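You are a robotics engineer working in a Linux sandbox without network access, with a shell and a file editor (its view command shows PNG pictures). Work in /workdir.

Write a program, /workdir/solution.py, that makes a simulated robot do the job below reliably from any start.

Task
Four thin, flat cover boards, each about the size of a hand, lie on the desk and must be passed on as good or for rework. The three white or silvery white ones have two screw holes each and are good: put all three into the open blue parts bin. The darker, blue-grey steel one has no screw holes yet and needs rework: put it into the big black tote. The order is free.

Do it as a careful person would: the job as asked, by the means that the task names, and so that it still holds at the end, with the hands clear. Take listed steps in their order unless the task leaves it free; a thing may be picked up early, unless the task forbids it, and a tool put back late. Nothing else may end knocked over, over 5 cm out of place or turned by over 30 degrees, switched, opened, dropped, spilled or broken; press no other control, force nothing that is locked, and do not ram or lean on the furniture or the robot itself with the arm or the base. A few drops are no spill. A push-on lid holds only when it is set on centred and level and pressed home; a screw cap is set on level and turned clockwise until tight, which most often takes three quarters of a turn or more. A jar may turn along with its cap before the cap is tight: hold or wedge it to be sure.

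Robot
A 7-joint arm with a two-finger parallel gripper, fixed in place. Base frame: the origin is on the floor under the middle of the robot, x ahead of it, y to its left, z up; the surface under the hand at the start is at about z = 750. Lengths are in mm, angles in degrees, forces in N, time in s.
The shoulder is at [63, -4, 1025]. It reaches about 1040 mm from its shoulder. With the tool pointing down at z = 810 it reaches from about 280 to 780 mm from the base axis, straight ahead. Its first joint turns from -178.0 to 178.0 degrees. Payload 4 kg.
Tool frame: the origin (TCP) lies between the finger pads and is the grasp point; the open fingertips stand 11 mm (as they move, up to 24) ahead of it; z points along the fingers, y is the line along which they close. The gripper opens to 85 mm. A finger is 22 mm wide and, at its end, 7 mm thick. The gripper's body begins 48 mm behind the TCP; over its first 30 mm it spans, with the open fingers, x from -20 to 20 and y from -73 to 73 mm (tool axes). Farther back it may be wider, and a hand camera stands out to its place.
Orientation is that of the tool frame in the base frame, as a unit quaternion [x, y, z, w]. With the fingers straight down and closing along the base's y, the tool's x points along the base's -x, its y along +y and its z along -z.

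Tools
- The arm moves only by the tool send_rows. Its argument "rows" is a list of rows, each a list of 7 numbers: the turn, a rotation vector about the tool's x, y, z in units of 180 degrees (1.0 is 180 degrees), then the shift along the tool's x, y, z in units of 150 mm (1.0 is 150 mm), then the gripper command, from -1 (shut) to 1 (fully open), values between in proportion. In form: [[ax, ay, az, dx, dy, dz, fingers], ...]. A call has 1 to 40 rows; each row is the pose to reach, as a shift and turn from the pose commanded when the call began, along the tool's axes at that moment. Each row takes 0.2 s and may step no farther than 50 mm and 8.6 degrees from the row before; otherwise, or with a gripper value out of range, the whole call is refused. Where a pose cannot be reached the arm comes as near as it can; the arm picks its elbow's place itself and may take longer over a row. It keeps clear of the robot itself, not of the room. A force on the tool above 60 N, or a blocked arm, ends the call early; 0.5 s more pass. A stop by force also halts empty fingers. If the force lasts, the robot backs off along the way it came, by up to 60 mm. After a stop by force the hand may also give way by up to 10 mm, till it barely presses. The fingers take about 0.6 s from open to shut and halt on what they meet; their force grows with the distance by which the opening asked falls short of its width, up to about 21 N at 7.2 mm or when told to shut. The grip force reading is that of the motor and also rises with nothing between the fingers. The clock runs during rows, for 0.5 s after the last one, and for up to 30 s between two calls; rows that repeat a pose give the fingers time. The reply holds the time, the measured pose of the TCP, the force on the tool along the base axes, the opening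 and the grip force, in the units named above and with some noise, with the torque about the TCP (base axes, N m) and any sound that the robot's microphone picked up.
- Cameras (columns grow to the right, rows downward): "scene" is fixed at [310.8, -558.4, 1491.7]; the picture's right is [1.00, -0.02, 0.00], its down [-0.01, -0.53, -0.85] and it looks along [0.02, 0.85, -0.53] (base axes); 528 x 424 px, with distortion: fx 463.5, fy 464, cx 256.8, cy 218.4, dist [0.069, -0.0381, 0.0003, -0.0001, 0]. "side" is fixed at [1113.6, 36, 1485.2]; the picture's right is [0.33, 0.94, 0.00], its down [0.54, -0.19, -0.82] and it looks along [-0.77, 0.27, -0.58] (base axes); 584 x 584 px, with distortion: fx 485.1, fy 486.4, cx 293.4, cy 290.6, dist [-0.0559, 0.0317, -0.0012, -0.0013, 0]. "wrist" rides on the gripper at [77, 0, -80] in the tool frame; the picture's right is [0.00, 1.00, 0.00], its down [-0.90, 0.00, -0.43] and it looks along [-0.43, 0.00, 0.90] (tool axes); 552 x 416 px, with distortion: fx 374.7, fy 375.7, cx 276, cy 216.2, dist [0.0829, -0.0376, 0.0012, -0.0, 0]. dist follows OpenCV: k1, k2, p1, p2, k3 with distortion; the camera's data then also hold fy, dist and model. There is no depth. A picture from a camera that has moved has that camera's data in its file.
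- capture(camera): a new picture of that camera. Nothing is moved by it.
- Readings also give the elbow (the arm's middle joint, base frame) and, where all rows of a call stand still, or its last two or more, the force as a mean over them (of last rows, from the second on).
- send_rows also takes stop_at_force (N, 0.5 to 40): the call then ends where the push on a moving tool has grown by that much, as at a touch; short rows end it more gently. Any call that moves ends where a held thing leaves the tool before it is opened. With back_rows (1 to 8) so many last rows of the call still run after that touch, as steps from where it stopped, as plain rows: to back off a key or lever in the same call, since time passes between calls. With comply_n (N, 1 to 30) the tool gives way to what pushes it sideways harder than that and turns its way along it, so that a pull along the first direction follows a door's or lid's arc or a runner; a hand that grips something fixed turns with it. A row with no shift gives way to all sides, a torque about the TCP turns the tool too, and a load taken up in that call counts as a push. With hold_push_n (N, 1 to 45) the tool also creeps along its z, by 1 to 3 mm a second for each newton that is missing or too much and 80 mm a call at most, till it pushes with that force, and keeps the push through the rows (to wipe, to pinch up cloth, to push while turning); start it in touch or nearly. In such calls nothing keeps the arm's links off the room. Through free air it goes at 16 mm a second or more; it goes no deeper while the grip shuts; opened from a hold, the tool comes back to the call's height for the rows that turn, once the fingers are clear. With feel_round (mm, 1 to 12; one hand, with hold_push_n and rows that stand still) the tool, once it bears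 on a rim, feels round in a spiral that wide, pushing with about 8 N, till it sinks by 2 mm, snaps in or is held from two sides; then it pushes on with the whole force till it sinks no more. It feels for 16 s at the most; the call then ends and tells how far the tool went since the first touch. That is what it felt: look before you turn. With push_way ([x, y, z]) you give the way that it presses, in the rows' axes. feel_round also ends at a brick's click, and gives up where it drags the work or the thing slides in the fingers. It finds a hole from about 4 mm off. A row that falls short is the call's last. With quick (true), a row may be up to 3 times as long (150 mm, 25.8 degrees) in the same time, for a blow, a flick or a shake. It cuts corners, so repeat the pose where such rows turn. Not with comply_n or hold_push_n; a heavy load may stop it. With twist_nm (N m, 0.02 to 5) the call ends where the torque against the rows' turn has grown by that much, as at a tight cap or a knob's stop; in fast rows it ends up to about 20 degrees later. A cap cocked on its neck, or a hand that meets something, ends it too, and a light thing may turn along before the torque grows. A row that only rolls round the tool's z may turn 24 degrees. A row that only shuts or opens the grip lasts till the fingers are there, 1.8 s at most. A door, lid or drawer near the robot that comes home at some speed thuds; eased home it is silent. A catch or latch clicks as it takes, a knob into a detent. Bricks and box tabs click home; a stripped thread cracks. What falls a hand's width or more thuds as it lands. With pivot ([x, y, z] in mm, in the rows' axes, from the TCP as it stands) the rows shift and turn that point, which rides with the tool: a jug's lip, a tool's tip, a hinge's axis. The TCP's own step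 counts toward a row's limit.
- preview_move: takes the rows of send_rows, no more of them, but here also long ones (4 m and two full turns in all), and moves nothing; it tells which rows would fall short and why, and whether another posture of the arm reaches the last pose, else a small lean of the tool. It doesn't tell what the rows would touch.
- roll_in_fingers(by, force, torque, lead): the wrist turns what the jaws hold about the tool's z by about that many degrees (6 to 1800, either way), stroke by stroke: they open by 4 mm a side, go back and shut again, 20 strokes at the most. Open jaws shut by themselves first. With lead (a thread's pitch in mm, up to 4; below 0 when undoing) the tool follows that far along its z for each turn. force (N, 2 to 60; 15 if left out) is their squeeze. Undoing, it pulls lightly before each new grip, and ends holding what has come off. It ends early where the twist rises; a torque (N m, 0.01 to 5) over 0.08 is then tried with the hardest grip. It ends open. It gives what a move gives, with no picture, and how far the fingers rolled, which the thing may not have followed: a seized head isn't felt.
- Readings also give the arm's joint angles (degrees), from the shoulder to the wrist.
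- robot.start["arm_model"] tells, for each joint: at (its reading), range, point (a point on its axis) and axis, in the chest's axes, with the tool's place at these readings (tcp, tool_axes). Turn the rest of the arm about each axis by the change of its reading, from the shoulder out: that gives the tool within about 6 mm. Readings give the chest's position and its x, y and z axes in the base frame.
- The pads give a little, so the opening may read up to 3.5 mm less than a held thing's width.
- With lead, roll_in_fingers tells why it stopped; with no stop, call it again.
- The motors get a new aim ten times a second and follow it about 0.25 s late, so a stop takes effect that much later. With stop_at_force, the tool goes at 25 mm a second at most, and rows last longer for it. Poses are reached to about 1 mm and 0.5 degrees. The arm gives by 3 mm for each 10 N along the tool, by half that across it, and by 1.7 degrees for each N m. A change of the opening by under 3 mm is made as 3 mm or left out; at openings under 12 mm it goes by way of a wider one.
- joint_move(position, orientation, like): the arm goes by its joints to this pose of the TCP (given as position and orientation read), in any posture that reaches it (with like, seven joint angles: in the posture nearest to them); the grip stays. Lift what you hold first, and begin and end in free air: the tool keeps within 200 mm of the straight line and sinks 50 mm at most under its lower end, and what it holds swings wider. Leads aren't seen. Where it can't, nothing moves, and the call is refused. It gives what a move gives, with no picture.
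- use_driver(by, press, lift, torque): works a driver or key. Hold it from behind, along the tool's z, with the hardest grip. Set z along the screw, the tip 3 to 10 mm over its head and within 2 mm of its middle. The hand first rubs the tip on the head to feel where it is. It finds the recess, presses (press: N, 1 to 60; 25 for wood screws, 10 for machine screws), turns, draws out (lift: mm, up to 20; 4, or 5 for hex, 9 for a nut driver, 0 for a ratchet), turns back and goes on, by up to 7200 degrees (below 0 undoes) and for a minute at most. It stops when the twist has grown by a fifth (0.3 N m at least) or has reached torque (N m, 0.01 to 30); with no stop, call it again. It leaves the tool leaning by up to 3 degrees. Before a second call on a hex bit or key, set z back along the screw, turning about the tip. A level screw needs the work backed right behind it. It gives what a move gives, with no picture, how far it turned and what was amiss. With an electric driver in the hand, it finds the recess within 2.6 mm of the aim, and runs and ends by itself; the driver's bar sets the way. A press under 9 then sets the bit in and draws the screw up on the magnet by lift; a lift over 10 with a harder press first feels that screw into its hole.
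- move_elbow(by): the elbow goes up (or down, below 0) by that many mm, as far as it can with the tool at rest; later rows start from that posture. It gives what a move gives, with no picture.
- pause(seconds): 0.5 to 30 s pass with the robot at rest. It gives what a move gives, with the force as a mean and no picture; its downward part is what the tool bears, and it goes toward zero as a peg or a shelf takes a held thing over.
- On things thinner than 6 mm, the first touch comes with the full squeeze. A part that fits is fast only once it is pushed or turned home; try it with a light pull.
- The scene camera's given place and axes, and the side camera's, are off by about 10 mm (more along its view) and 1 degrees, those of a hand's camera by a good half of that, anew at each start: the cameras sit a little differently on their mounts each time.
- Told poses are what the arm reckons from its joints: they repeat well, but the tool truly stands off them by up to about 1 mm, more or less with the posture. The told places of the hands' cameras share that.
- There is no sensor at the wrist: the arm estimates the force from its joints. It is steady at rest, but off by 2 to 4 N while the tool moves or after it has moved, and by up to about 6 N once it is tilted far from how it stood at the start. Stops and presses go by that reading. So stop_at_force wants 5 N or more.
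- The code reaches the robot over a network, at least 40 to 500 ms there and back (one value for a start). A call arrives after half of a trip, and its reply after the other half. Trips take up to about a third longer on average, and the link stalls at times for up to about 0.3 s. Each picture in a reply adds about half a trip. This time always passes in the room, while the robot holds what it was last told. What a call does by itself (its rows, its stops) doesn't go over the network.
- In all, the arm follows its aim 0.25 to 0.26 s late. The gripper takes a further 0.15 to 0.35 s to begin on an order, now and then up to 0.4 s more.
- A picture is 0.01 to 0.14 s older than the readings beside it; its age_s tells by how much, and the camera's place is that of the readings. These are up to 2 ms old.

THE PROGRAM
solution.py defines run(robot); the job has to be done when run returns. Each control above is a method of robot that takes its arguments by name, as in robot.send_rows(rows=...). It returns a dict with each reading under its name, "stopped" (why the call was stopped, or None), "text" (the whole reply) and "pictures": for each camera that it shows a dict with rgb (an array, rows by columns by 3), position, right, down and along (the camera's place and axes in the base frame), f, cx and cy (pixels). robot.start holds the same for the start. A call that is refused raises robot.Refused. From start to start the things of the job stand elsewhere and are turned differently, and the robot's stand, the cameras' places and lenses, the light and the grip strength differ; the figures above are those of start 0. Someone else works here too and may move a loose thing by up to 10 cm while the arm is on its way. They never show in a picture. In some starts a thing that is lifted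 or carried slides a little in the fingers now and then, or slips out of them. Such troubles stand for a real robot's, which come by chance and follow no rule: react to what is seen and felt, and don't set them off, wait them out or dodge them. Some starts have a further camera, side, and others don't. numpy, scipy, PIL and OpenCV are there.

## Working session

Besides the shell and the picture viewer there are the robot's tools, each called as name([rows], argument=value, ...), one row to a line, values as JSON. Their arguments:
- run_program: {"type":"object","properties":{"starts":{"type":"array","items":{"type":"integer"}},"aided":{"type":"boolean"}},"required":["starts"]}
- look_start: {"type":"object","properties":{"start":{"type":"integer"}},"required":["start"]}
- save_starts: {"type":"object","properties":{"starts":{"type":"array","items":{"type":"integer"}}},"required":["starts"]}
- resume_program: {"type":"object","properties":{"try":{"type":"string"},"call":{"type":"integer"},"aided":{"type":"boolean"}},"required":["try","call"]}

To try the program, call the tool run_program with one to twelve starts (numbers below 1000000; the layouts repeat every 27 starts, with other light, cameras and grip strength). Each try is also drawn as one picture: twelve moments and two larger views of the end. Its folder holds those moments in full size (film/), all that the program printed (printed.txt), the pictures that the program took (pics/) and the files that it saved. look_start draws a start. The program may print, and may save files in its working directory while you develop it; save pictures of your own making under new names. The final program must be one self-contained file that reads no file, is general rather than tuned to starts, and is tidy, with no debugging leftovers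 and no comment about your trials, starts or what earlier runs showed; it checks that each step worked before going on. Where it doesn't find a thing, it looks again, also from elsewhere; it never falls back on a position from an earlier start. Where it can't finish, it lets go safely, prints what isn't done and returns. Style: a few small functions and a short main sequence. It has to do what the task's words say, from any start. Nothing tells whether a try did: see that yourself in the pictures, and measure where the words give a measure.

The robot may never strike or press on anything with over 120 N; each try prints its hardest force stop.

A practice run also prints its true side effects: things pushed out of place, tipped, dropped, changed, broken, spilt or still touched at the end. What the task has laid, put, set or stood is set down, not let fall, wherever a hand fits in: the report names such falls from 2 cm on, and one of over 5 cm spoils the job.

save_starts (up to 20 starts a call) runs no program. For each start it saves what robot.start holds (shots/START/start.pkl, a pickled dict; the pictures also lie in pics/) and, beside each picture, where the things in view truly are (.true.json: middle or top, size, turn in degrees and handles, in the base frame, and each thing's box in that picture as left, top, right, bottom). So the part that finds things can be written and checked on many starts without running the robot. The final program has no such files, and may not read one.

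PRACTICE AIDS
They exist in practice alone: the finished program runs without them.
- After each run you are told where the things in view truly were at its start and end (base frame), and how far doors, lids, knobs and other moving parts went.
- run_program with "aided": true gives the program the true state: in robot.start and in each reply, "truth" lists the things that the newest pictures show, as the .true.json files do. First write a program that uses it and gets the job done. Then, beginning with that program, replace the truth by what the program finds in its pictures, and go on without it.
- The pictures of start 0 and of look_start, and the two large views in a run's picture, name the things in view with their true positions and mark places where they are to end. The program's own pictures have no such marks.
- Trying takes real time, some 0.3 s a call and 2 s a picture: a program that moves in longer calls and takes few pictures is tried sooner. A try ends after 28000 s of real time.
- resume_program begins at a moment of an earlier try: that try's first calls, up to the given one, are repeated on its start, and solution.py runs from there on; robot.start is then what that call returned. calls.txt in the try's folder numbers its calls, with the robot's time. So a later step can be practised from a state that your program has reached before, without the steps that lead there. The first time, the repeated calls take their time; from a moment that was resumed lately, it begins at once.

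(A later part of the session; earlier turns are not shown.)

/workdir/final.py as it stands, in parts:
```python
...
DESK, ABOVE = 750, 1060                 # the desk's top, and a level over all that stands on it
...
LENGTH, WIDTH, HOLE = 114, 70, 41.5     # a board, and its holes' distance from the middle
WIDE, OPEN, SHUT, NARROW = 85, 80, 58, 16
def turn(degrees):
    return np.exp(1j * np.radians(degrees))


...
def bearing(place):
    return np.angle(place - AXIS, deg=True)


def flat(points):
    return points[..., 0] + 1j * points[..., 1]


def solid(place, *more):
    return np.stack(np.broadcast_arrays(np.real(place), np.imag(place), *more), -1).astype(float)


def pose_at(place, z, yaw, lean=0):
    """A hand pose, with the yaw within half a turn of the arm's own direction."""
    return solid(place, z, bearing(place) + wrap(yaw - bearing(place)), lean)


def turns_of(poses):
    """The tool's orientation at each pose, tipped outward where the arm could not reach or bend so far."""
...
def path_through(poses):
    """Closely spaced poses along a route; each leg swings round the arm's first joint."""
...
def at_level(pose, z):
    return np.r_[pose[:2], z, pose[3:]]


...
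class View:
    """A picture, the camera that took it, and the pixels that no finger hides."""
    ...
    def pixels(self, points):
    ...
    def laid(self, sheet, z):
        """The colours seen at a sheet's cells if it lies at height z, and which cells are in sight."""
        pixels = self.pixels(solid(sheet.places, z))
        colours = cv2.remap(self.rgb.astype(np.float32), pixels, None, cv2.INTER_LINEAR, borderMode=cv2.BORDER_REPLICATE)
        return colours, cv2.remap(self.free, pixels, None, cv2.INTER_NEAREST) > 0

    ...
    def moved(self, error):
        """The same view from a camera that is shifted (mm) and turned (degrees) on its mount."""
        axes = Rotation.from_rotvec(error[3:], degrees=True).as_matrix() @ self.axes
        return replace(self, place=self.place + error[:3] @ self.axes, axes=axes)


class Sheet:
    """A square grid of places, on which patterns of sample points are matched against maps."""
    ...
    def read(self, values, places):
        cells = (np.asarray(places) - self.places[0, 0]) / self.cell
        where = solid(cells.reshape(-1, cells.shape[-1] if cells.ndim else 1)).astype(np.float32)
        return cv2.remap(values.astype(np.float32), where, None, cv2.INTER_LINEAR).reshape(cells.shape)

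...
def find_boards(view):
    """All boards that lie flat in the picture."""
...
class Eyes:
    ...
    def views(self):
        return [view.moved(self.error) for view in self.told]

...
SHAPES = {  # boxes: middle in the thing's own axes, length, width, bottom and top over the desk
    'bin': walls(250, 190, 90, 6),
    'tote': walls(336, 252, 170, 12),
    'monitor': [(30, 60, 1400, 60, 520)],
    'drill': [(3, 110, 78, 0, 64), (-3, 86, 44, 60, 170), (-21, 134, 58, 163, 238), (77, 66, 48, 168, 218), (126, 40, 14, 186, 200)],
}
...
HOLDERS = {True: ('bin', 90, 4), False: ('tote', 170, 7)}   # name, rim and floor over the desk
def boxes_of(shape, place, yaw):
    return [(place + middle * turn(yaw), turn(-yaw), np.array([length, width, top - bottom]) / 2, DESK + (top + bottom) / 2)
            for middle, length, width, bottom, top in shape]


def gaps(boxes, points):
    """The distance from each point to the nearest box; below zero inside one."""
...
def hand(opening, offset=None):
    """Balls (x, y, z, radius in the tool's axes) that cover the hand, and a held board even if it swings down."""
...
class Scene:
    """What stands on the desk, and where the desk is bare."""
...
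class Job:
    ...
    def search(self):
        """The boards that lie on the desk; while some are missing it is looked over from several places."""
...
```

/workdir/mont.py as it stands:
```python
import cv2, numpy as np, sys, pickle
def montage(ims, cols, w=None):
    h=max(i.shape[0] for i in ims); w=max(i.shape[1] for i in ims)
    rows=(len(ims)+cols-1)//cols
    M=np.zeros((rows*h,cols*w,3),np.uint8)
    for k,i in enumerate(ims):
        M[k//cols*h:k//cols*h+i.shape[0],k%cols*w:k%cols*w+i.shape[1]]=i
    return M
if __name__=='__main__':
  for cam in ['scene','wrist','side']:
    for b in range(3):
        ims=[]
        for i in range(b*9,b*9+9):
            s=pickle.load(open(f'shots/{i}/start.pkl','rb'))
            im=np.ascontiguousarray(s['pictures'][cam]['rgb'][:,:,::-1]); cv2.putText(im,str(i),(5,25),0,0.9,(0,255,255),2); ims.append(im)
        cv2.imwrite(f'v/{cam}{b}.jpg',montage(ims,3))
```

```bash
cd /workdir && for d in runs/016_start111; do echo $d; sed -n '30,200p' $d/trace.txt | cut -c1-200; done
```

```text
runs/016_start111
  locate tote [(74,775) 48 0.64]
  locate monitor [(736,501) 45 0.52]
survey True drill[(622,164) 141] bin[(727,299) 134] tote[(74,775) 48] monitor[(736,501) 45]
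   go 3 [455 397 1075 45 -25.0] -> [454 397 1076] [-0.60 -1.60 1.40] 85 46 
look 8 [w(569,416,25 s1.20) w(416,327,50 s1.18) s(446,515,176 s0.65)] [4.0 5.9 11.8 0.21 -0.69 -0.08]
   go 3 [396 303 920 50 0.00] -> [396 302 919] [0.30 -0.10 1.70] 80 50 
track 9 w(416,327,50 s1.18) -> w(417,327,50 s0.84) [4.0 5.9 11.8 0.21 -0.69 -0.08]
   go 1 [396 303 788 50 0.00] -> [396 302 788] [-0.20 -0.10 1.30] 80 52 
track 10 w(417,327,50 s0.84) -> w(417,326,50 s0.81) [4.0 5.9 11.8 0.21 -0.69 -0.08]
   go 1 [396 301 780 50 0.00] -> [397 302 780] [1.20 0.20 1.10] 80 53 
   go 1 [396 301 756 50 0.00] -> [396 302 763] [0.80 0.10 1.20] 80 55 stopped in row 8: the force on the tool changed by as much as was aske
   go 1 [396 302 764 50 0.00] -> [396 303 766] [-1.30 -0.30 5.3] 70 57 
pick True grip(w(417,326,50 s0.81) f0 o32 w80 m51)
   go 1 [396 302 795 50 0.00] -> [396 302 793] [0.50 -2.1 -0.10] 58 58 stopped in row 3: the held thing left the tool; the commanded pose is 
   TEXT [49 39 10.3 105 -10.6 38 18.1] [stopped in row 3: the held thing left the tool; the commanded pose is now the measured one]
  berth [[704 322 770 -46 0.00] 16.0]
   go 1 [396 302 818 50 0.00] -> [396 301 818] [1.20 -2.0 -3.2] 58 59 
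   go 3 [396 302 1060 50 0.00] -> [395 302 1060] [1.30 -2.6 -1.30] 58 62 
   go 3 [448 388 1075 45 -25.0] -> [448 388 1075] [0.40 -3.3 0.60] 85 63 
look 11 [w(569,416,25 s1.23) w(415,325,51 s1.16) s(446,517,176 s0.61)] [4.1 6.0 11.9 0.20 -0.68 -0.08]
   go 3 [395 300 920 51 0.00] -> [395 300 920] [0.30 -2.6 -1.10] 80 66 
track 12 w(415,325,51 s1.16) -> w(416,323,51 s0.83) [4.1 6.0 11.9 0.20 -0.68 -0.08]
   go 1 [395 299 788 51 0.00] -> [395 299 788] [0.70 -1.90 -0.20] 80 68 
track 13 w(416,323,51 s0.83) -> w(416,322,51 s0.81) [4.1 6.0 11.9 0.20 -0.68 -0.08]
   go 1 [395 298 780 51 0.00] -> [396 298 780] [0.20 0.90 0.50] 80 70 
   go 1 [395 298 756 51 0.00] -> [395 298 762] [-0.60 -2.5 2.2] 80 72 stopped in row 7: the force on the tool changed by as much as was aske
   go 1 [395 298 764 51 0.00] -> [395 300 766] [-0.90 -1.50 7.1] 70 73 
pick True grip(w(416,322,51 s0.81) f0 o32 w80 m51)
   go 1 [395 298 795 51 0.00] -> [397 297 792] [-0.20 -0.10 -0.90] 70 74 
  berth [[704 322 770 -46 0.00] 16.0]
   go 4 [704 322 900 -46 0.00] -> [704 322 899] [1.60 0.00 0.40] 70 80 
   go 1 [704 322 795 -46 0.00] -> [704 322 795] [0.60 -0.40 1.10] 70 85 
   go 1 [704 322 763 -46 0.00] -> [705 322 770] [0.80 -0.30 0.70] 70 87 stopped in row 9: the force on the tool changed by as much as was aske
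   go 1 [705 322 770 -46 0.00] -> [705 322 770] [0.80 -0.30 0.40] 79 89 
put True [704 322 770 -46 0.00] [705 322 770]
   go 1 [705 322 795 -46 0.00] -> [705 323 795] [-0.40 -0.60 -0.50] 79 90 
   go 3 [705 322 1060 -46 0.00] -> [706 322 1059] [-0.30 -1.00 -0.10] 79 93 
   go 3 [486 444 1075 46 -25.0] -> [486 443 1075] [0.70 -0.30 -0.50] 85 96 
look 14 [w(569,415,25 s1.20) s(446,515,176 s0.75)] [4.1 6.0 11.9 0.20 -0.68 -0.08]
   go 3 [414 517 920 -3.6 0.00] -> [414 516 920] [0.20 -0.40 -1.10] 80 101 
track 15 s(446,515,176 s0.75) -> s(447,515,177 s0.62) [4.1 6.0 11.9 0.20 -0.68 -0.08]
   go 1 [415 517 788 -3.4 0.00] -> [414 516 788] [0.80 0.50 -0.50] 80 104 
track 16 s(447,515,177 s0.62) -> s(446,514,178 s0.56) [4.1 6.0 11.9 0.20 -0.68 -0.08]
   go 1 [414 515 780 -2.3 0.00] -> [414 515 780] [0.20 0.50 1.00] 80 105 
   go 1 [414 515 756 -2.3 0.00] -> [414 514 762] [-0.80 -1.90 3.4] 80 107 stopped in row 7: the force on the tool changed by as much as was aske
   go 1 [414 514 764 -2.3 0.00] -> [414 516 766] [0.40 -1.80 4.6] 70 108 
pick True grip(s(446,514,178 s0.56) f180 o32 w80 m49)
   go 1 [414 514 795 -2.3 0.00] -> [414 513 792] [-1.30 -0.90 -2.8] 70 110 
  berth [[50 797 773 -42 0.00] 21.6]
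   go 4 [50 797 980 -42 0.00] -> [386 546 892] [1.50 -0.10 1.10] 58 111 stopped in row 4: the held thing left the tool; the commanded pose is 
   TEXT [68 53 21.8 54 -17.4 76 -52] [stopped in row 4: the held thing left the tool; the commanded pose is now the measured one]
put False [50 797 773 -42 0.00] [386 546 892]
   go 1 [386 546 917 -2.3 0.00] -> [385 546 917] [0.80 -0.40 1.60] 58 113 
   go 3 [386 546 1060 -2.3 0.00] -> [387 546 1060] [0.30 -0.40 1.10] 58 114 
   go 3 [456 456 1075 49 -25.0] -> [456 456 1075] [0.70 -1.80 0.30] 85 117 
look 17 [w(569,415,25 s1.22) s(429,525,164 s0.70)] [4.2 6.0 11.9 0.19 -0.67 -0.08]
   go 3 [398 533 920 -15.7 0.00] -> [398 534 919] [0.10 -2.5 0.00] 80 121 
track 18 s(429,525,164 s0.70) -> s(429,525,165 s0.60) [4.2 6.0 11.9 0.19 -0.67 -0.08]
   go 1 [398 533 788 -15.2 0.00] -> [399 534 788] [-0.70 0.00 0.00] 80 124 
track 19 s(429,525,165 s0.60) -> s(429,523,165 s0.57) [4.2 6.0 11.9 0.19 -0.67 -0.08]
   go 1 [398 532 780 -15.3 0.00] -> [398 531 781] [0.70 -1.80 0.00] 80 125 
   go 1 [398 532 756 -15.3 0.00] -> [398 533 762] [1.30 -2.0 1.90] 80 127 stopped in row 8: the force on the tool changed by as much as was aske
   go 1 [398 533 764 -15.3 0.00] -> [399 534 766] [1.20 -1.60 3.2] 70 128 
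pick True grip(s(429,523,165 s0.57) f180 o32 w80 m49)
   go 1 [398 533 795 -15.3 0.00] -> [398 533 792] [-0.50 -2.3 -1.40] 70 130 
  berth [[50 797 773 -42 0.00] 21.6]
   go 4 [50 797 980 -42 0.00] -> [379 556 874] [-0.20 -0.70 0.10] 58 131 stopped in row 4: the held thing left the tool; the commanded pose is 
   TEXT [70 55 24.2 53 -20.0 75 -65] [stopped in row 4: the held thing left the tool; the commanded pose is now the measured one]
put False [50 797 773 -42 0.00] [379 556 874]
   go 1 [379 556 899 -15.3 0.00] -> [378 557 899] [-0.30 0.90 -0.20] 58 132 
   go 3 [379 556 1060 -15.3 0.00] -> [380 556 1060] [-0.60 -0.80 -0.10] 58 134 
   go 3 [453 462 1075 50 -25.0] -> [454 462 1075] [0.90 -2.6 -0.90] 85 137 
look 20 [w(569,415,25 s1.21) s(421,530,154 s0.68)] [4.2 6.0 12.0 0.19 -0.67 -0.08]
   go 3 [392 544 920 -25.6 0.00] -> [391 545 920] [0.30 0.70 -0.10] 80 142 
track 21 s(421,530,154 s0.68) -> s(421,531,154 s0.53) [4.2 6.0 12.0 0.19 -0.67 -0.08]
   go 1 [393 545 788 -25.5 0.00] -> [393 545 788] [-0.70 -1.50 -0.60] 80 144 
track 22 s(421,531,154 s0.53) -> s(420,530,155 s0.62) [4.2 6.0 12.0 0.19 -0.67 -0.08]
   go 1 [391 543 780 -24.5 0.00] -> [391 543 780] [0.20 -1.20 1.20] 80 146 
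   go 1 [391 543 756 -24.5 0.00] -> [391 544 762] [0.00 -1.60 2.4] 80 148 stopped in row 7: the force on the tool changed by as much as was aske
   go 1 [391 544 764 -24.5 0.00] -> [392 544 766] [0.80 -2.7 4.3] 70 149 
pick True grip(s(420,530,155 s0.62) f180 o32 w80 m48)
   go 1 [391 544 795 -24.5 0.00] -> [391 543 793] [0.60 -3.0 -3.4] 70 150 
  berth [[50 797 773 -42 0.00] 21.6]
   go 4 [50 797 980 -42 0.00] -> [48 796 978] [0.40 0.20 -0.70] 70 156 
   go 1 [50 797 798 -42 0.00] -> [50 796 797] [-0.70 1.40 0.00] 58 164 stopped in row 37: the held thing left the tool; the commanded pose is
   TEXT [94 77 27.6 17.5 -27.7 74 -128] [stopped in row 37: the held thing left the tool; the commanded pose is now the measured one]
   go 1 [50 796 797 -42 0.00] -> [50 796 797] [0.60 0.80 -0.90] 78 165 
put True [50 797 773 -42 0.00] [50 796 797]
   go 1 [50 796 822 -42 0.00] -> [51 797 821] [1.50 0.70 -1.30] 78 166 
   go 3 [50 796 1060 -42 0.00] -> [50 796 1061] [-0.70 -1.00 0.70] 78 169 
   go 3 [544 395 1075 39 -25.0] -> [544 394 1074] [-0.10 -0.90 1.40] 85 173 
look 23 [w(568,415,25 s1.21)] [4.2 6.1 12.0 0.19 -0.67 -0.08]
  best_slide (-15,26) [565 421 778 120 15.0] 44
   go 3 [543 459 1060 120 15.0] -> [543 459 1060] [1.90 -2.0 -0.60] 15.9 179 
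   go 2 [565 421 800 120 15.0] -> [566 421 799] [1.30 -0.90 2.0] 15.9 183 
   go 1 [565 421 771 120 15.0] -> [565 421 781] [0.00 -1.50 1.00] 15.6 186 stopped in row 9: the force on the tool changed by as much as was aske
   go 1 [565 421 781 120 15.0] -> [566 422 780] [-1.40 -3.2 8.7] 15.9 187 
   go 1 [550 447 780 120 15.0] -> [552 445 780] [1.60 -2.1 9.9] 15.9 189 
   go 3 [528 485 1060 120 15.0] -> [525 486 1053] [0.80 -2.2 0.60] 15.9 193 
slide True w(568,415,25 s1.21)
   go 3 [529 420 1075 42 -25.0] -> [529 419 1076] [0.90 -2.1 0.40] 85 196 
look 24 [w(557,438,25 s1.18)] [4.2 6.1 12.0 0.18 -0.66 -0.08]
   go 3 [528 424 920 25.4 0.00] -> [529 423 919] [0.50 -0.80 0.90] 80 199 
track 25 w(557,438,25 s1.18) -> w(557,437,25 s0.84) [4.2 6.1 12.0 0.18 -0.66 -0.08]
   go 1 [528 423 788 25.2 0.00] -> [528 424 788] [-0.90 -0.40 2.0] 80 202 
track 26 w(557,437,25 s0.84) -> w(557,436,25 s0.83) [4.2 6.1 12.0 0.18 -0.66 -0.08]
   go 1 [528 422 780 25.4 0.00] -> [528 422 780] [0.70 0.60 1.70] 80 203 
   go 1 [528 422 756 25.4 0.00] -> [528 423 762] [-0.30 0.40 2.0] 80 205 stopped in row 8: the force on the tool changed by as much as was aske
   go 1 [528 423 764 25.4 0.00] -> [529 423 766] [-0.50 -0.70 4.8] 70 207 
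pick True grip(w(557,436,25 s0.83) f0 o32 w80 m46)
   go 1 [528 423 795 25.4 0.00] -> [527 423 792] [0.70 -1.10 -0.80] 70 208 
  berth [[704 322 770 -46 0.00] 16.0]
   go 4 [704 322 900 -46 0.00] -> [704 322 899] [0.30 -1.60 0.80] 70 213 
   go 1 [704 322 795 -46 0.00] -> [705 322 796] [0.10 0.30 -0.20] 70 217 
   go 1 [704 322 763 -46 0.00] -> [705 322 775] [0.30 -1.00 2.0] 70 220 stopped in row 9: the force on the tool changed by as much as was aske
   go 1 [705 322 775 -46 0.00] -> [705 322 775] [0.50 -1.00 1.40] 79 221 
put True [704 322 770 -46 0.00] [705 322 775]
   go 1 [705 322 800 -46 0.00] -> [705 322 799] [0.70 -2.0 -0.70] 79 222 
   go 3 [705 322 1060 -46 0.00] -> [705 321 1060] [2.6 -0.70 0.00] 79 225 
   go 3 [445 465 1075 50 -25.0] -> [446 465 1076] [0.50 -2.4 -1.70] 85 229 
look 27 [] [4.2 6.1 12.0 0.18 -0.66 -0.08]
   go 3 [388 396 1075 50 -25.0] -> [389 396 1075] [0.20 -1.00 0.40] 85 233 
look 28 [] [4.2 6.1 12.0 0.18 -0.66 -0.08]
   go 3 [544 285 1075 31 -25.0] -> [545 285 1074] [0.00 -1.80 -0.30] 85 236 
look 29 [w(495,225,35 s0.71)] [4.2 6.3 12.1 0.17 -0.66 -0.08]
  best_slide (-65,113) [464 216 776 150 30] 47
   go 3 [390 259 1060 150 30] -> [389 260 1060] [-0.40 -0.60 0.20] 15.9 243 
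   go 2 [464 216 798 150 30] -> [465 215 798] [1.60 -0.80 2.2] 15.9 248 
   go 1 [464 216 769 150 30] -> [464 216 781] [1.20 -0.40 2.0] 15.9 250 stopped in row 7: the force on the tool changed by as much as was aske
   go 1 [464 216 781 150 30] -> [464 217 781] [0.00 -1.30 8.8] 15.9 251 
   go 1 [399 329 781 150 30] -> [399 330 781] [2.8 0.00 7.6] 15.9 256 
   go 3 [325 371 1060 150 30] -> [325 370 1056] [1.40 0.10 0.70] 15.9 260 
slide True w(495,225,35 s0.71)
   go 3 [406 316 1075 42 -25.0] -> [406 316 1076] [0.10 -1.40 2.5] 85 264 
look 30 [w(428,339,38 s1.19)] [4.3 6.3 12.1 0.16 -0.66 -0.08]
   go 3 [403 319 920 38 0.00] -> [405 318 919] [-0.20 -1.60 -0.80] 80 268 
track 31 w(428,339,38 s1.19) -> w(429,339,37 s0.88) [4.3 6.3 12.1 0.16 -0.66 -0.08]
   go 1 [404 320 788 37 0.00] -> [403 320 788] [-0.20 -0.80 0.20] 80 270 
track 32 w(429,339,37 s0.88) -> w(428,337,38 s0.71) [4.3 6.3 12.1 0.16 -0.66 -0.08]
   go 1 [403 318 780 38 0.00] -> [403 318 780] [0.10 -0.80 -0.80] 80 272 
   go 1 [403 318 756 38 0.00] -> [404 318 762] [-0.80 -0.40 1.60] 80 273 stopped in row 7: the force on the tool changed by as much as was aske
   go 1 [404 318 764 38 0.00] -> [404 318 766] [-0.50 -1.50 4.8] 70 275 
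pick True grip(w(428,337,38 s0.71) f0 o32 w80 m51)
   go 1 [404 318 795 38 0.00] -> [403 318 792] [-0.30 -2.2 -1.30] 70 276 
  berth [[704 322 770 -46 0.00] 16.0]
   go 4 [704 322 900 -46 0.00] -> [704 323 901] [-0.30 -2.3 1.10] 70 281 
   go 1 [704 322 795 -46 0.00] -> [704 322 794] [-0.50 0.70 0.10] 70 286 
   go 1 [704 322 763 -46 0.00] -> [705 322 780] [0.10 -0.60 0.00] 70 288 stopped in row 7: the force on the tool changed by as much as was aske
   go 1 [705 322 780 -46 0.00] -> [704 322 780] [1.20 -0.30 -1.20] 79 290 
put True [704 322 770 -46 0.00] [704 322 780]
   go 1 [705 322 806 -46 0.00] -> [705 322 806] [1.80 -2.5 0.70] 79 291 
   go 3 [705 322 1060 -46 0.00] -> [707 322 1060] [-1.30 -2.6 -0.50] 79 294 
   go 3 [445 465 1075 50 -25.0] -> [444 465 1074] [-0.90 -1.30 1.10] 85 298 
look 33 [] [4.3 6.3 12.1 0.16 -0.66 -0.08]
```

```bash
cd /workdir && for d in runs/016_start123 runs/016_start110 runs/016_start134; do echo $d; grep -B7 -A5 -E "TEXT" $d/trace.txt | cut -c1-170; done
```

```text
runs/016_start123
   go 1 [285 359 788 173 0.00] -> [285 359 788] [-0.10 -1.10 -0.40] 80 55 
track 10 w(253,363,173 s0.82) -> w(250,361,172 s0.60) [1.18 2.9 10.3 0.06 0.07 -0.31]
   go 1 [282 357 780 172 0.00] -> [282 356 780] [1.30 0.50 -1.10] 80 56 
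   go 1 [282 357 756 172 0.00] -> [282 357 766] [0.30 0.60 -1.00] 80 58 stopped in row 6: the force on the tool changed by as much as was aske
   go 1 [282 357 756 172 0.00] -> [282 357 765] [-0.10 -2.8 16.1] 74 60 stopped in row 4: the force on the tool changed by as much as was aske
   go 1 [282 357 756 172 0.00] -> [282 359 764] [-0.90 -1.10 9.3] 78 61 stopped in row 3: the force on the tool changed by as much as was aske
   go 1 [282 359 766 172 0.00] -> [283 359 767] [0.80 -0.90 0.10] 70 62 stopped in row 2: the held thing left the tool; the commanded pose is 
   TEXT [48 41 -14.0 111 18.2 31 97] [stopped in row 2: the held thing left the tool; the commanded pose is now the measured one]
pick True grip(w(250,361,172 s0.60) f0 o32 w80 m47)
   go 1 [283 359 795 172 0.00] -> [283 360 795] [0.70 0.70 0.60] 70 63 
  berth [[713 243 770 136 0.00] 16.0]
   go 4 [713 243 900 136 0.00] -> [713 241 898] [0.30 0.70 -0.90] 70 69 
   go 1 [713 243 795 136 0.00] -> [711 242 795] [-0.50 0.30 0.90] 70 74 
runs/016_start110
   go 1 [404 382 780 31 0.00] -> [404 383 780] [0.00 0.70 0.60] 80 57 
   go 1 [404 382 756 31 0.00] -> [404 381 763] [1.50 -0.20 1.30] 80 59 stopped in row 7: the force on the tool changed by as much as was aske
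   go 1 [404 381 764 31 0.00] -> [405 382 766] [-0.70 1.30 5.5] 70 61 
pick True grip(w(432,398,31 s1.12) f0 o32 w80 m50)
   go 1 [404 381 795 31 0.00] -> [404 381 793] [-0.50 -0.70 -0.60] 70 62 
  berth [[739 287 770 -46 0.00] 14.1]
   go 4 [739 287 900 -46 0.00] -> [457 433 893] [3.0 0.50 -0.50] 58 64 stopped in row 5: the held thing left the tool; the commanded pose is 
   TEXT [60 46 26.7 68 -20.2 70 -3.8] [stopped in row 5: the held thing left the tool; the commanded pose is now the measured one]
put False [739 287 770 -46 0.00] [457 433 893]
   go 1 [457 433 918 31 0.00] -> [456 433 918] [-1.00 1.60 -1.40] 58 65 
   go 3 [457 433 1060 31 0.00] -> [457 432 1060] [-0.70 1.40 -0.40] 58 67 
   go 3 [494 433 1075 45 -25.0] -> [493 433 1074] [-0.70 0.30 1.90] 85 68 
look 11 [w(600,385,39 s1.19) w(425,387,20 s1.17) s(491,548,135 s0.71)] [-2.8 -4.6 -3.4 -0.28 -0.38 -0.49]
--
track 12 w(425,387,20 s1.17) -> w(425,387,20 s1.15) [-2.8 -4.6 -3.3 -0.28 -0.38 -0.49]
   go 1 [395 376 788 19.7 0.00] -> [395 377 788] [0.10 0.70 1.60] 80 74 
track 13 w(425,387,20 s1.15) -> w(424,387,20 s1.14) [-2.7 -4.7 -3.3 -0.27 -0.37 -0.49]
   go 1 [394 377 780 19.7 0.00] -> [394 376 780] [-1.20 0.90 2.7] 80 76 
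   go 1 [394 377 756 19.7 0.00] -> [394 379 766] [-2.1 -0.50 6.9] 71 78 stopped in row 8: the force on the tool changed by as much as was aske
   go 1 [394 379 756 19.7 0.00] -> [395 378 766] [-0.80 -1.50 8.2] 71 80 stopped in row 3: the force on the tool changed by as much as was aske
   go 1 [395 378 756 19.7 0.00] -> [394 380 764] [-1.90 1.00 6.2] 76 81 stopped in row 2: the held thing left the tool; the commanded pose is 
   TEXT [63 48 23.6 95 -25.8 43 -7.2] [stopped in row 2: the held thing left the tool; the commanded pose is now the measured one]
   go 1 [394 380 766 19.7 0.00] -> [395 378 766] [-0.90 -1.20 6.7] 70 83 
pick True grip(w(424,387,20 s1.14) f0 o32 w80 m50)
   go 1 [395 380 795 19.7 0.00] -> [394 380 792] [-1.20 1.20 -1.40] 70 84 
  berth [[739 287 770 -46 0.00] 14.1]
   go 4 [739 287 900 -46 0.00] -> [738 286 900] [-0.70 1.10 0.80] 70 89 
--
   go 1 [467 309 788 -89 0.00] -> [466 308 788] [1.10 2.0 0.90] 80 246 
track 26 w(468,277,91 s1.24) -> w(468,277,91 s1.00) [-2.8 -4.8 -3.0 -0.26 -0.38 -0.48]
   go 1 [467 309 780 -89 0.00] -> [467 309 780] [0.60 0.00 0.10] 80 248 
   go 1 [467 309 756 -89 0.00] -> [468 309 763] [-0.20 1.20 0.40] 80 250 stopped in row 8: the force on the tool changed by as much as was aske
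   go 1 [468 309 765 -89 0.00] -> [467 310 767] [-1.60 1.70 4.8] 71 252 
pick True grip(w(468,277,91 s1.00) f180 o32 w80 m42)
   go 1 [468 309 795 -89 0.00] -> [467 309 793] [1.10 -0.20 -0.50] 58 253 stopped in row 3: the held thing left the tool; the commanded pose is 
   TEXT [52 45 23.9 93 -23.4 47 -107] [stopped in row 3: the held thing left the tool; the commanded pose is now the measured one]
  berth [[739 287 770 -46 0.00] 14.1]
   go 1 [467 309 818 -89 0.00] -> [467 309 818] [0.50 -0.50 0.60] 58 254 
   go 3 [467 309 1060 -89 0.00] -> [468 309 1060] [0.10 0.00 1.00] 58 256 
   go 3 [442 290 1075 37 -25.0] -> [442 290 1075] [0.10 0.80 1.40] 85 261 
look 27 [w(467,275,91 s1.29)] [-2.8 -4.8 -3.0 -0.26 -0.38 -0.48]
runs/016_start134
   go 1 [549 378 780 141 0.00] -> [549 377 780] [-0.70 1.50 0.50] 80 133 
   go 1 [549 378 756 141 0.00] -> [549 378 763] [0.10 -0.40 1.30] 80 135 stopped in row 8: the force on the tool changed by as much as was aske
   go 1 [549 378 764 141 0.00] -> [550 378 766] [0.90 -0.10 4.5] 70 137 
pick True grip(w(574,357,141 s0.75) f0 o-32 w80 m40)
   go 1 [549 378 795 141 0.00] -> [549 378 793] [-0.40 0.60 -0.80] 70 138 
  berth [[667 214 770 135 0.00] -6.9]
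   go 4 [667 214 900 135 0.00] -> [496 379 922] [1.10 1.40 0.80] 58 140 stopped in row 6: the held thing left the tool; the commanded pose is 
   TEXT [22.7 48 -40 67 29.7 75 80] [stopped in row 6: the held thing left the tool; the commanded pose is now the measured one]
put False [667 214 770 135 0.00] [496 379 922]
   go 1 [496 379 947 141 0.00] -> [496 379 947] [1.30 0.00 -0.20] 58 142 
   go 3 [496 379 1060 141 0.00] -> [497 379 1060] [0.50 0.80 0.30] 58 143 
   go 3 [434 395 1075 47 -25.0] -> [434 395 1075] [0.50 1.50 1.10] 85 147 
look 17 [w(489,378,121 s1.14)] [-4.0 -3.0 1.76 0.02 -0.13 -0.37]
```

```bash
cd /workdir && cat runs/016_start123/printed.txt | cut -c1-300; ls runs/016_start123/pics | head -30; ls shots | tr '\n' ' '; cat layout.py | head -40; sed -n '28,45p' runs/016_start123/trace.txt | cut -c1-200
```

```text
survey LOST[283 359 767] pickw put1 MISSs MISSw picks put1 pickw put6 slide pickw put10 cpu38
000_scene.json
000_scene.png
000_side.json
000_side.png
000_wrist.json
000_wrist.png
002_scene.json
002_scene.png
004_wrist.json
004_wrist.png
007_wrist.json
007_wrist.png
009_wrist.json
009_wrist.png
012_wrist.json
012_wrist.png
014_wrist.json
014_wrist.png
017_wrist.json
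017_wrist.png
020_wrist.json
020_wrist.png
023_wrist.json
023_wrist.png
026_wrist.json
026_wrist.png
029_wrist.json
029_wrist.png
031_wrist.json
031_wrist.png
0 1 10 11 12 13 14 15 16 17 18 19 2 20 21 22 23 24 25 26 27 28 29 3 30 31 32 33 34 35 36 37 38 39 4 5 6 7 8 9 import pickle, json, glob, numpy as np, cv2
from mont import montage
def things(i):
    th={}
    for f in glob.glob(f'shots/{i}/pics/*.true.json'):
        for t in json.load(open(f))['things']:
            th[(t['name'],tuple(t['centre']))]=t
    return list(th.values())
def rot(a): a=np.radians(a); return np.array([[np.cos(a),-np.sin(a)],[np.sin(a),np.cos(a)]])
if __name__=='__main__':
  ims=[]; names=set()
  for i in range(27):
    T=things(i); b=[t for t in T if t['name']=='cover plates bin'][0]
    R=rot(b['yaw']+180); o=np.array(b['centre'][:2])
    D=lambda p:(np.array(p[:2])-o)@R
    s=f"{i:2d} base {D([60,0]).round()}"
    im=np.full((330,420,3),255,np.uint8)
    P=lambda q:(int(330-q[1]*0.33),int(70-q[0]*0.33))
    for t in T:
        if t['name'] not in names and 'plate' not in t['name']: names.add(t['name']); print('  *',t['name'],D(t['centre']).round(),t['centre'][2],t.get('size'),t.get('yaw',0)-b['yaw']-180)
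        if t['name'] in('black storage tote','purple cordless drill') : s+=f" {t['name'][:5]} {D(t['centre']).round()} {(t['yaw']-b['yaw'])%180:.0f}"
        if 'size' in t:
            c=D(t['centre']); r=rot(t['yaw']-b['yaw']-180); q=[P(c+r@(np.array(t['size'][:2])*k/2)) for k in np.array([[1,1],[1,-1],[-1,-1],[-1,1]])]
            cv2.polylines(im,[np.array(q)],True,(255,0,0) if 'steel' in t['name'] else (0,0,0))
    cv2.circle(im,P(D([60,0])),5,(0,0,255)); cv2.putText(im,str(i),(5,20),0,.6,(0,0,255))
    cv2.line(im,P((-285,900)),P((-285,-300)),(0,128,0)); cv2.line(im,P((-128-8,190)),P((-128-8,-60)),(255,0,255),2)
    ims.append(im); print(s)
  cv2.imwrite('v/lay.png',montage(ims[:16],4)); cv2.imwrite('v/lay2.png',montage(ims[16:],4))
  locate drill [(584,131) 141 0.51]
  locate bin [(690,265) 136 0.65]
  locate tote [(37,738) 48 0.64]
  locate monitor [(701,459) 45 0.70]
survey True drill[(584,131) 141] bin[(690,265) 136] tote[(37,738) 48] monitor[(701,459) 45]
   go 3 [353 399 1075 54 -25.0] -> [353 401 1075] [-1.10 -0.60 2.3] 85 47 
look 8 [w(482,439,47 s1.22) w(257,365,173 s1.14) s(380,474,141 s0.69)] [1.18 2.9 10.3 0.06 0.07 -0.31]
   go 3 [289 361 920 173 0.00] -> [290 360 920] [2.5 0.40 -1.60] 80 53 
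track 9 w(257,365,173 s1.14) -> w(253,363,173 s0.82) [1.18 2.9 10.3 0.06 0.07 -0.31]
   go 1 [285 359 788 173 0.00] -> [285 359 788] [-0.10 -1.10 -0.40] 80 55 
track 10 w(253,363,173 s0.82) -> w(250,361,172 s0.60) [1.18 2.9 10.3 0.06 0.07 -0.31]
   go 1 [282 357 780 172 0.00] -> [282 356 780] [1.30 0.50 -1.10] 80 56 
   go 1 [282 357 756 172 0.00] -> [282 357 766] [0.30 0.60 -1.00] 80 58 stopped in row 6: the force on the tool changed by as much as was aske
   go 1 [282 357 756 172 0.00] -> [282 357 765] [-0.10 -2.8 16.1] 74 60 stopped in row 4: the force on the tool changed by as much as was aske
   go 1 [282 357 756 172 0.00] -> [282 359 764] [-0.90 -1.10 9.3] 78 61 stopped in row 3: the force on the tool changed by as much as was aske
   go 1 [282 359 766 172 0.00] -> [283 359 767] [0.80 -0.90 0.10] 70 62 stopped in row 2: the held thing left the tool; the commanded pose is 
   TEXT [48 41 -14.0 111 18.2 31 97] [stopped in row 2: the held thing left the tool; the commanded pose is now the measured one]
pick True grip(w(250,361,172 s0.60) f0 o32 w80 m47)
```

```bash
cd /workdir && cat > ov.py <<'E'
import sys,pickle,re,numpy as np,cv2
from final import *
from mont import montage
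def load(run):
    L,things=pickle.load(open(f'runs/{run}/views.pkl','rb'))
    return [(View(**v),e,s) for v,e,s in L],things
def draw(view,place,yaw,col,im,z=DESK+4):
    c=place+np.array([57+35j,-57+35j,-57-35j,57-35j])*turn(yaw)
    pts=np.concatenate([np.linspace(a,b,10) for a,b in zip(c,np.roll(c,-1))])
    cv2.polylines(im,[np.round(view.pixels(solid(pts,z))*8).astype(np.int32)],True,col,1,cv2.LINE_AA,3)
if __name__=='__main__':
    run=sys.argv[1]; V,_=load(run); tr=open(f'runs/{run}/trace.txt').read().split('\n'); ims=[]
    for k in map(int,sys.argv[2:]):
        v,e,s=V[k]; v=v.moved(V[min(k+1,len(V)-1)][1]); im=v.rgb[...,::-1].copy()
        for l in tr:
            if re.match(rf'(track|look) {k} ',l):
                for m in re.findall(r'[sw]\((-?\d+),(-?\d+),(-?\d+) s',l.split('->')[-1]):
                    draw(v,complex(int(m[0]),int(m[1])),int(m[2]),(0,0,255),im)
        cv2.putText(im,str(k),(5,20),0,.6,(0,0,255)); ims.append(im)
    cv2.imwrite('v/ov.png',montage(ims,min(3,len(ims))))
E
python ov.py 016_start123 8 9 10
```

```text
(no output)
```

View /workdir/v/ov.png

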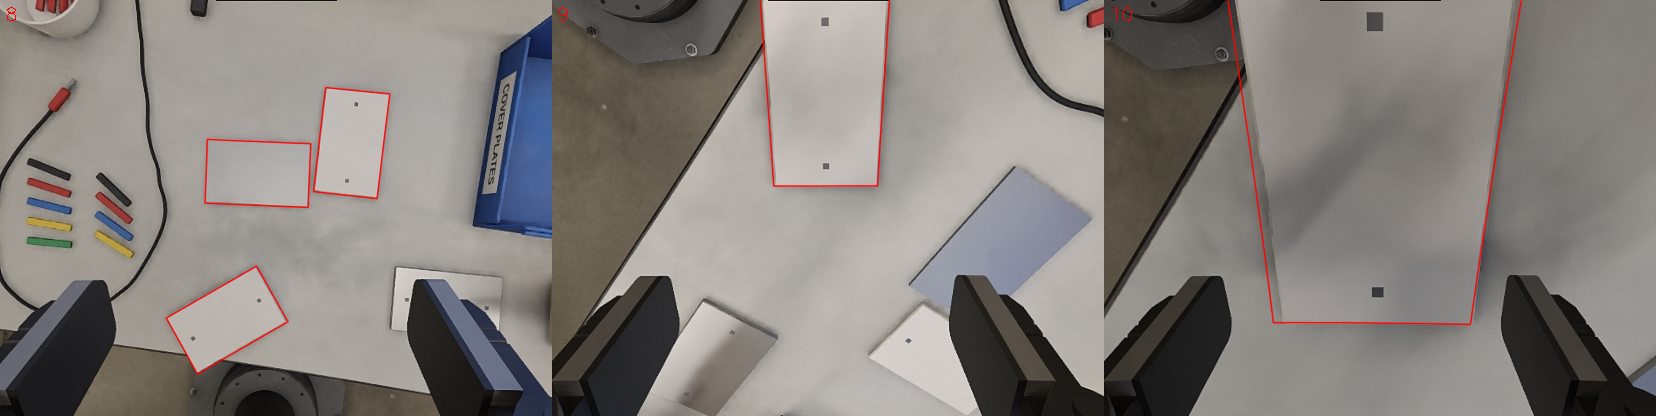

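```bash
cd /workdir && grep -E "^look" runs/016_start123/trace.txt | head -9 | cut -c1-200; python - <<'E'
import json,glob
t=json.load(open(glob.glob('shots/15/pics/*wrist.true.json')[0]))
print(t.keys()); print([x for x in t['things'] if 'plate' in x['name']][:2])
E
cat > cal.py <<'E'
import sys,glob,re,numpy as np,cv2
from final import *
from ov import load
from layout import things
def truth_error(run):
    V,_=load(run); n=int(run.split('start')[1])%27
    P=[(complex(*t['centre'][:2]),t['yaw']+(90 if t['size'][0]<t['size'][1] else 0)) for t in things(n) if t['name']=='blank cover plate']
    H=np.array([p+s*HOLE*turn(y) for p,y in P for s in (1,-1)])
    tr=open(f'runs/{run}/trace.txt').read()
    first=int(re.search(r'track (\d+)',tr).group(1))
    obs=[]
    for v,e,s in V[:first+1]:
        w=v.moved(V[first][1])
        for b in find_boards(w):
            if b.holes is not None:
                for h in b.holes:
                    k=abs(H-h).argmin()
                    if abs(H[k]-h)<15: obs.append((v,w.pixels(solid(h,DESK+4)),H[k]))
    f=lambda e: np.r_[np.concatenate([v.moved(e).pixels(solid(h,DESK+5)).astype(float)-p for v,p,h in obs]),e[:3]/30,e[3:]/3]
    r=least_squares(f,np.zeros(6)+.01,diff_step=None,jac=lambda e:np.array([(f(e+d*.1)-f(e-d*.1))/.2 for d in np.eye(6)]).T,loss='soft_l1')
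    return V,first,r.x,len(obs),np.sqrt(np.mean(r.fun**2))
def slip(v,s,e0,e1):
    # tool-frame error of a point on the desk seen at hover
    R=Rotation.from_quat(s['orientation']); p=np.array(s['position'])+R.apply([30,0,0]); p[2]=DESK+5
    a=v.moved(e0); d=(p-a.place)@a.axes.T; b=v.moved(e1); ray=d@b.axes; q=b.place+ray*(p[2]-b.place[2])/ray[2]
    return R.inv().apply(q-p)[:2]
if __name__=='__main__':
  np.set_printoptions(precision=2,suppress=True)
  for run in sys.argv[1:]:
    run=run.split('/')[-1]
    V,first,e,n,rms=truth_error(run)
    hov=[k for k in range(len(V)) if V[k][2]['position'][2]<800]
    print(run,n,f'{rms:.2f}',e,V[hov[0]][1],'hover err',[slip(V[k][0],V[k][2],e,V[min(k+1,len(V)-1)][1]).round(1).tolist() for k in (hov[0],hov[-1])])
E
python cal.py runs/015* runs/016*
```

```text
look 0 [] [0.00 0.00 0.00 0.00 0.00 0.00]
look 1 [w(488,442,47 s1.25) w(255,366,173 s1.12) s(382,478,140 s0.72)] [0.01 0.89 12.5 0.14 0.14 -0.02]
look 2 [w(462,240,138 s1.21)] [0.01 0.89 12.7 0.13 0.14 -0.02]
look 3 [] [0.01 0.89 12.7 0.13 0.14 -0.02]
look 4 [] [0.01 0.89 12.7 0.13 0.14 -0.02]
look 5 [] [0.01 0.89 12.7 0.13 0.14 -0.02]
look 6 [] [0.01 0.89 12.7 0.13 0.14 -0.02]
look 7 [w(481,438,47 s1.25) w(255,364,173 s1.14) s(379,473,140 s0.62)] [1.81 3.6 12.3 0.04 0.11 0.01]
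look 8 [w(482,439,47 s1.22) w(257,365,173 s1.14) s(380,474,141 s0.69)] [1.18 2.9 10.3 0.06 0.07 -0.31]
dict_keys(['time_s', 'things'])
[{'name': 'blank cover plate', 'centre': [256.0, 365.0, 752.0], 'size': [70.0, 114.0, 5.0], 'yaw': -97.0, 'tilt': 0, 'foot_top_z': [750.0, 755.0], 'box': [243, 206, 300, 282]}, {'name': 'cover plates bin', 'centre': [689.0, 265.0, 795.0], 'size': [190.0, 250.0, 90.0], 'yaw': -135.0, 'tilt': 0, 'foot_top_z': [750.0, 840.0], 'box': [165, 386, 292, 434]}]
015_start21 14 0.65 [-5.83 -1.72  7.29  0.14 -0.35  0.6 ] [-3.3  -2.61  6.98  0.31 -0.15  0.6 ] hover err [[0.3, 2.1], [0.4, 2.1]]
015_start7 22 0.52 [ 6.96  0.31 -4.02  0.43  0.03 -0.21] [ 5.07  1.64 -4.45  0.17 -0.19 -0.14] hover err [[-0.6, -1.6], [-0.5, -1.8]]
015_start8 20 0.96 [-5.26  1.62 -0.25 -0.05 -0.17  0.97] [-4.42  0.21 -0.76  0.07 -0.28  0.77] hover err [[1.3, 0.8], [1.3, 0.6]]
016_start110 20 0.61 [-3.5  -6.65 -3.28 -0.12 -0.57 -0.54] [-3.01 -4.09 -3.43 -0.34 -0.41 -0.49] hover err [[-1.8, 0.3], [-1.7, 0.3]]
016_start111 24 0.92 [ 3.85  7.07 12.86  0.2  -0.71 -0.1 ] [ 4.04  5.9  11.84  0.21 -0.69 -0.08] hover err [[1.3, 0.1], [0.9, 0.3]]
016_start121 24 0.56 [ 2.08 -0.68  5.74  0.45 -0.15 -0.16] [ 2.13  0.58  5.4   0.4  -0.12 -0.2 ] hover err [[-1.2, -0.0], [-1.3, 0.4]]
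016_start123 14 0.41 [ 4.2   4.62  7.12 -0.12  0.43 -0.19] [ 1.18  2.93 10.33  0.06  0.07 -0.31] hover err [[1.1, -2.2], [-1.0, 0.5]]
016_start125 18 1.07 [ 2.71  2.96 -3.53 -0.21  0.44  0.53] [ 6.34  0.9  -3.2   0.09  0.61  0.6 ] hover err [[1.4, 2.9], [1.4, 2.7]]
016_start134 26 0.87 [-6.19 -4.27  0.74  0.   -0.41 -0.38] [-3.82 -3.07  1.78  0.02 -0.12 -0.37] hover err [[-1.5, 1.6], [-1.3, 1.6]]
```

```bash
cd /workdir && cat > fing.py <<'E'
import sys,numpy as np,cv2
from final import *
from cal import truth_error
from mont import montage
ims=[]
for run in sys.argv[1:]:
    run=run.split('/')[-1]
    V,first,e,n,rms=truth_error(run)
    W=[(v,s) for v,_,s in V[:first] if s['grip_width']>84]
    out=[]
    for q in (100,75):
      g=np.percentile([v.rgb.mean(2)/v.bright for v,s in W],q,axis=0)
      for thr in (.45,.6):
        cols=np.flatnonzero((g[250:]<thr).sum(0)>8); cx=W[0][0].lens[2]
        l,r=cols[cols<cx].max(),cols[cols>cx].min(); out.append((int(l),int(r)))
    v,s=W[0]; p=np.array(s['position'])+Rotation.from_quat(s['orientation']).apply([-11,0,11])
    m=np.mean(out[0])
    print(run,out,'mm vs told/est/true',[round(float(m-v.moved(x).pixels(p)[0])/3.1,1) for x in (np.zeros(6),V[first][1],e)], 'gap px',[round(float(np.diff(v.moved(x).pixels(p+Rotation.from_quat(s['orientation']).apply([[0,-42.5,0],[0,42.5,0]]))[:,0])[0]),1) for x in (V[first][1],e)],out[0][1]-out[0][0]-1)
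    ims.append(cv2.cvtColor((np.max([v.rgb.mean(2)/v.bright for v,s in W],0)[220:]*200).clip(0,255).astype(np.uint8),cv2.COLOR_GRAY2BGR))
cv2.imwrite('v/f.png',montage(ims,3))
E
python fing.py runs/015* runs/016*
```

```text
015_start21 [(140, 433), (140, 433), (140, 433), (140, 295)] mm vs told/est/true [4.6, 1.5, -0.5] gap px [288.3, 288.6] 292
015_start7 [(128, 394), (128, 394), (128, 394), (275, 277)] mm vs told/est/true [-4.0, 1.4, 2.6] gap px [261.1, 261.2] 265
015_start8 [(152, 426), (152, 426), (152, 426), (152, 426)] mm vs told/est/true [6.0, 1.8, 1.6] gap px [269.3, 269.8] 273
016_start110 [(147, 418), (147, 418), (147, 418), (148, 291)] mm vs told/est/true [0.3, -1.6, -2.3] gap px [263.9, 264.3] 270
016_start111 [(102, 413), (275, 281), (102, 413), (275, 277)] mm vs told/est/true [-4.8, 1.4, 1.3] gap px [302.6, 305.5] 310
016_start121 [(121, 412), (122, 412), (122, 412), (122, 294)] mm vs told/est/true [-3.9, -2.2, -1.5] gap px [283.2, 284.3] 290
016_start123 [(114, 408), (115, 408), (115, 407), (275, 277)] mm vs told/est/true [-5.6, -4.8, -2.2] gap px [296.7, 288.0] 293
016_start125 [(129, 398), (130, 292), (129, 295), (275, 277)] mm vs told/est/true [-2.6, 4.0, -0.5] gap px [265.8, 263.5] 268
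016_start134 [(149, 430), (149, 430), (149, 430), (149, 429)] mm vs told/est/true [3.7, 0.2, -2.1] gap px [275.8, 272.6] 280
```

View /workdir/v/f.png

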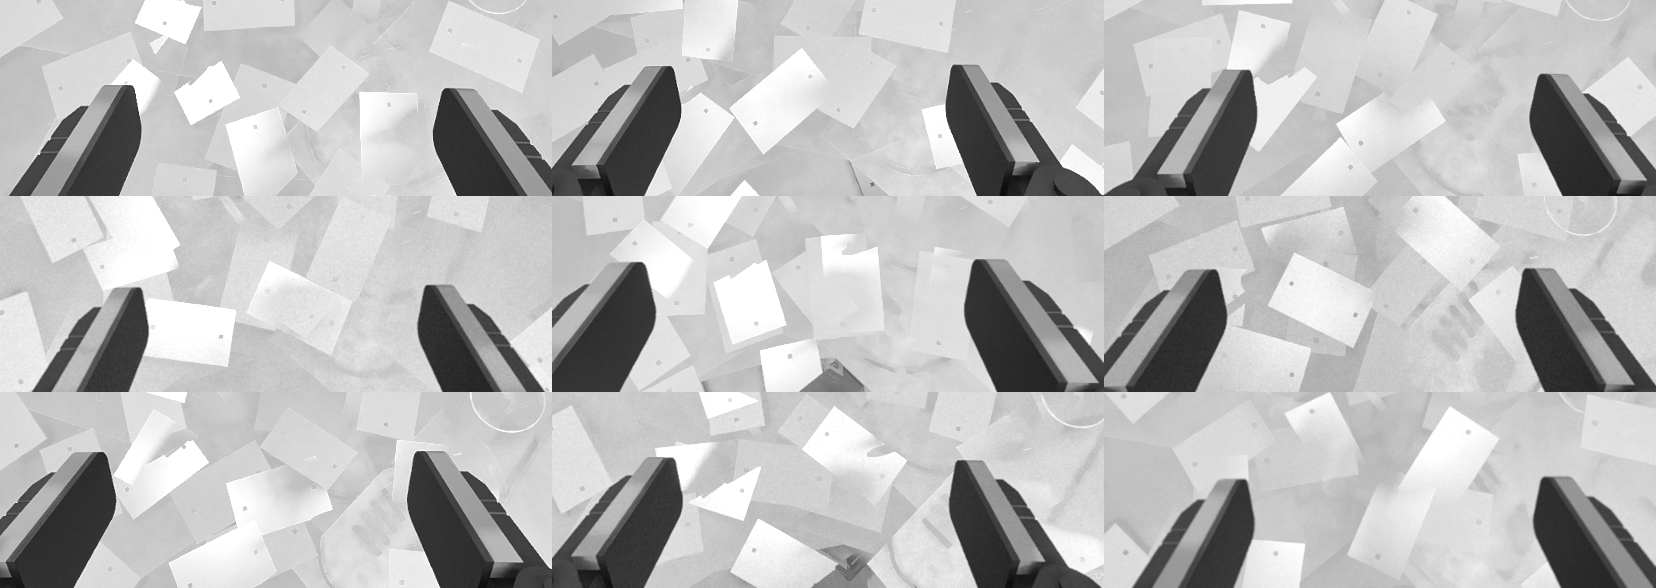

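```bash
cd /workdir && cat > br.py <<'E'
import sys,numpy as np
from final import *
from ov import load
for run in sys.argv[1:]:
    run=run.split('/')[-1]
    V,things=load(run)
    sc=Scene(things,[v.moved(V[8][1]) for v,_,_ in V[:8]])
    out=[]
    for good in (True,False):
        name,_,floor=HOLDERS[good]; place,yaw=things[name]
        for offset in (32,-32):
            for flip in (0,180) if good else (90,270):
                pose=pose_at(place-offset*turn(yaw+flip),DESK+floor+16,yaw+flip)
                path=path_through([pose,at_level(pose,ABOVE)]); balls=hand(OPEN,offset)
                pts=path[:,None,:3]+balls[:,:3]@turns_of(path).as_matrix().transpose(0,2,1)
                r={n:(gaps(boxes_of(SHAPES[n],*things[n]),pts)-balls[:,3]) for n in things}
                n=min(r,key=lambda n:r[n].min()); i,j=np.unravel_index(r[n].argmin(),r[n].shape)
                out.append(f"{name[0]}{offset},tw{pose[3]-bearing(flat(pose)):.0f}:{r[n].min():.0f}{n[0]}{balls[j,:3].astype(int).tolist()}z{path[i,2]:.0f}".replace(' ',''))
    print(run,' '.join(out))
E
python br.py runs/016_start134 runs/016_start121 runs/016_start110 runs/016_start111
```

```text
016_start134 b32,tw120:16b[-8,57,-35]z770 b32,tw-65:16b[8,57,-35]z770 b-32,tw115:-7b[80,0,-92]z770 b-32,tw-60:-7b[80,0,-92]z770 t32,tw48:16t[-38,0,-92]z773 t32,tw-136:16t[-38,0,-92]z773 t-32,tw44:-28t[80,0,-92]z773 t-32,tw-132:-28t[80,0,-92]z773
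016_start121 b32,tw115:16b[-8,57,-35]z770 b32,tw-70:16b[-8,-57,-35]z770 b-32,tw110:-7b[80,0,-92]z770 b-32,tw-65:-7b[80,0,-92]z770 t32,tw47:16t[-38,0,-92]z773 t32,tw-136:22t[-38,0,-92]z773 t-32,tw44:-22t[80,0,-92]z773 t-32,tw-133:-28t[80,0,-92]z773
016_start110 b32,tw116:10b[-8,-57,-55]z784 b32,tw-69:14b[8,57,-55]z784 b-32,tw111:-8b[80,0,-92]z770 b-32,tw-64:-2b[80,0,-92]z770 t32,tw53:16t[-38,0,-92]z830 t32,tw-131:23t[-38,0,-92]z773 t-32,tw49:-21t[80,0,-92]z773 t-32,tw-127:-28t[80,0,-92]z773
016_start111 b32,tw113:13b[-8,-57,-55]z784 b32,tw-72:16b[8,57,-35]z770 b-32,tw108:-7b[80,0,-92]z770 b-32,tw-67:-5b[80,0,-92]z770 t32,tw51:10t[-38,0,-92]z830 t32,tw-133:22t[80,0,-92]z845 t-32,tw47:-13t[80,0,-92]z773 t-32,tw-129:-34t[80,0,-92]z816
```

```bash
cd /workdir && python - <<'E'
from final import *
from ov import load
from mont import montage
V,things=load('016_start121')
p,y=things['tote']; ims=[]
for k in (6,):
    v=V[k][0].moved(V[8][1]); sh=Sheet(0,200,.8); sh.places=p+sh.places*turn(y)
    rgb,_=v.laid(sh,757); im=(255*(rgb/255)**.5).astype(np.uint8)[...,::-1].copy()
    for t in range(-150,151,50): cv2.line(im,(int((t+200)/.8),0),(int((t+200)/.8),8),(0,0,255)); cv2.line(im,(0,int((t+200)/.8)),(8,int((t+200)/.8)),(0,0,255))
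    ims.append(im)
p,y=things['bin']
v=V[5][0].moved(V[8][1]); sh=Sheet(0,200,.8); sh.places=p+sh.places*turn(y)
rgb,_=v.laid(sh,754); ims.append(rgb.astype(np.uint8)[...,::-1].copy())
cv2.imwrite('v/t.png',montage(ims,2))
E
```

```text
(no output)
```

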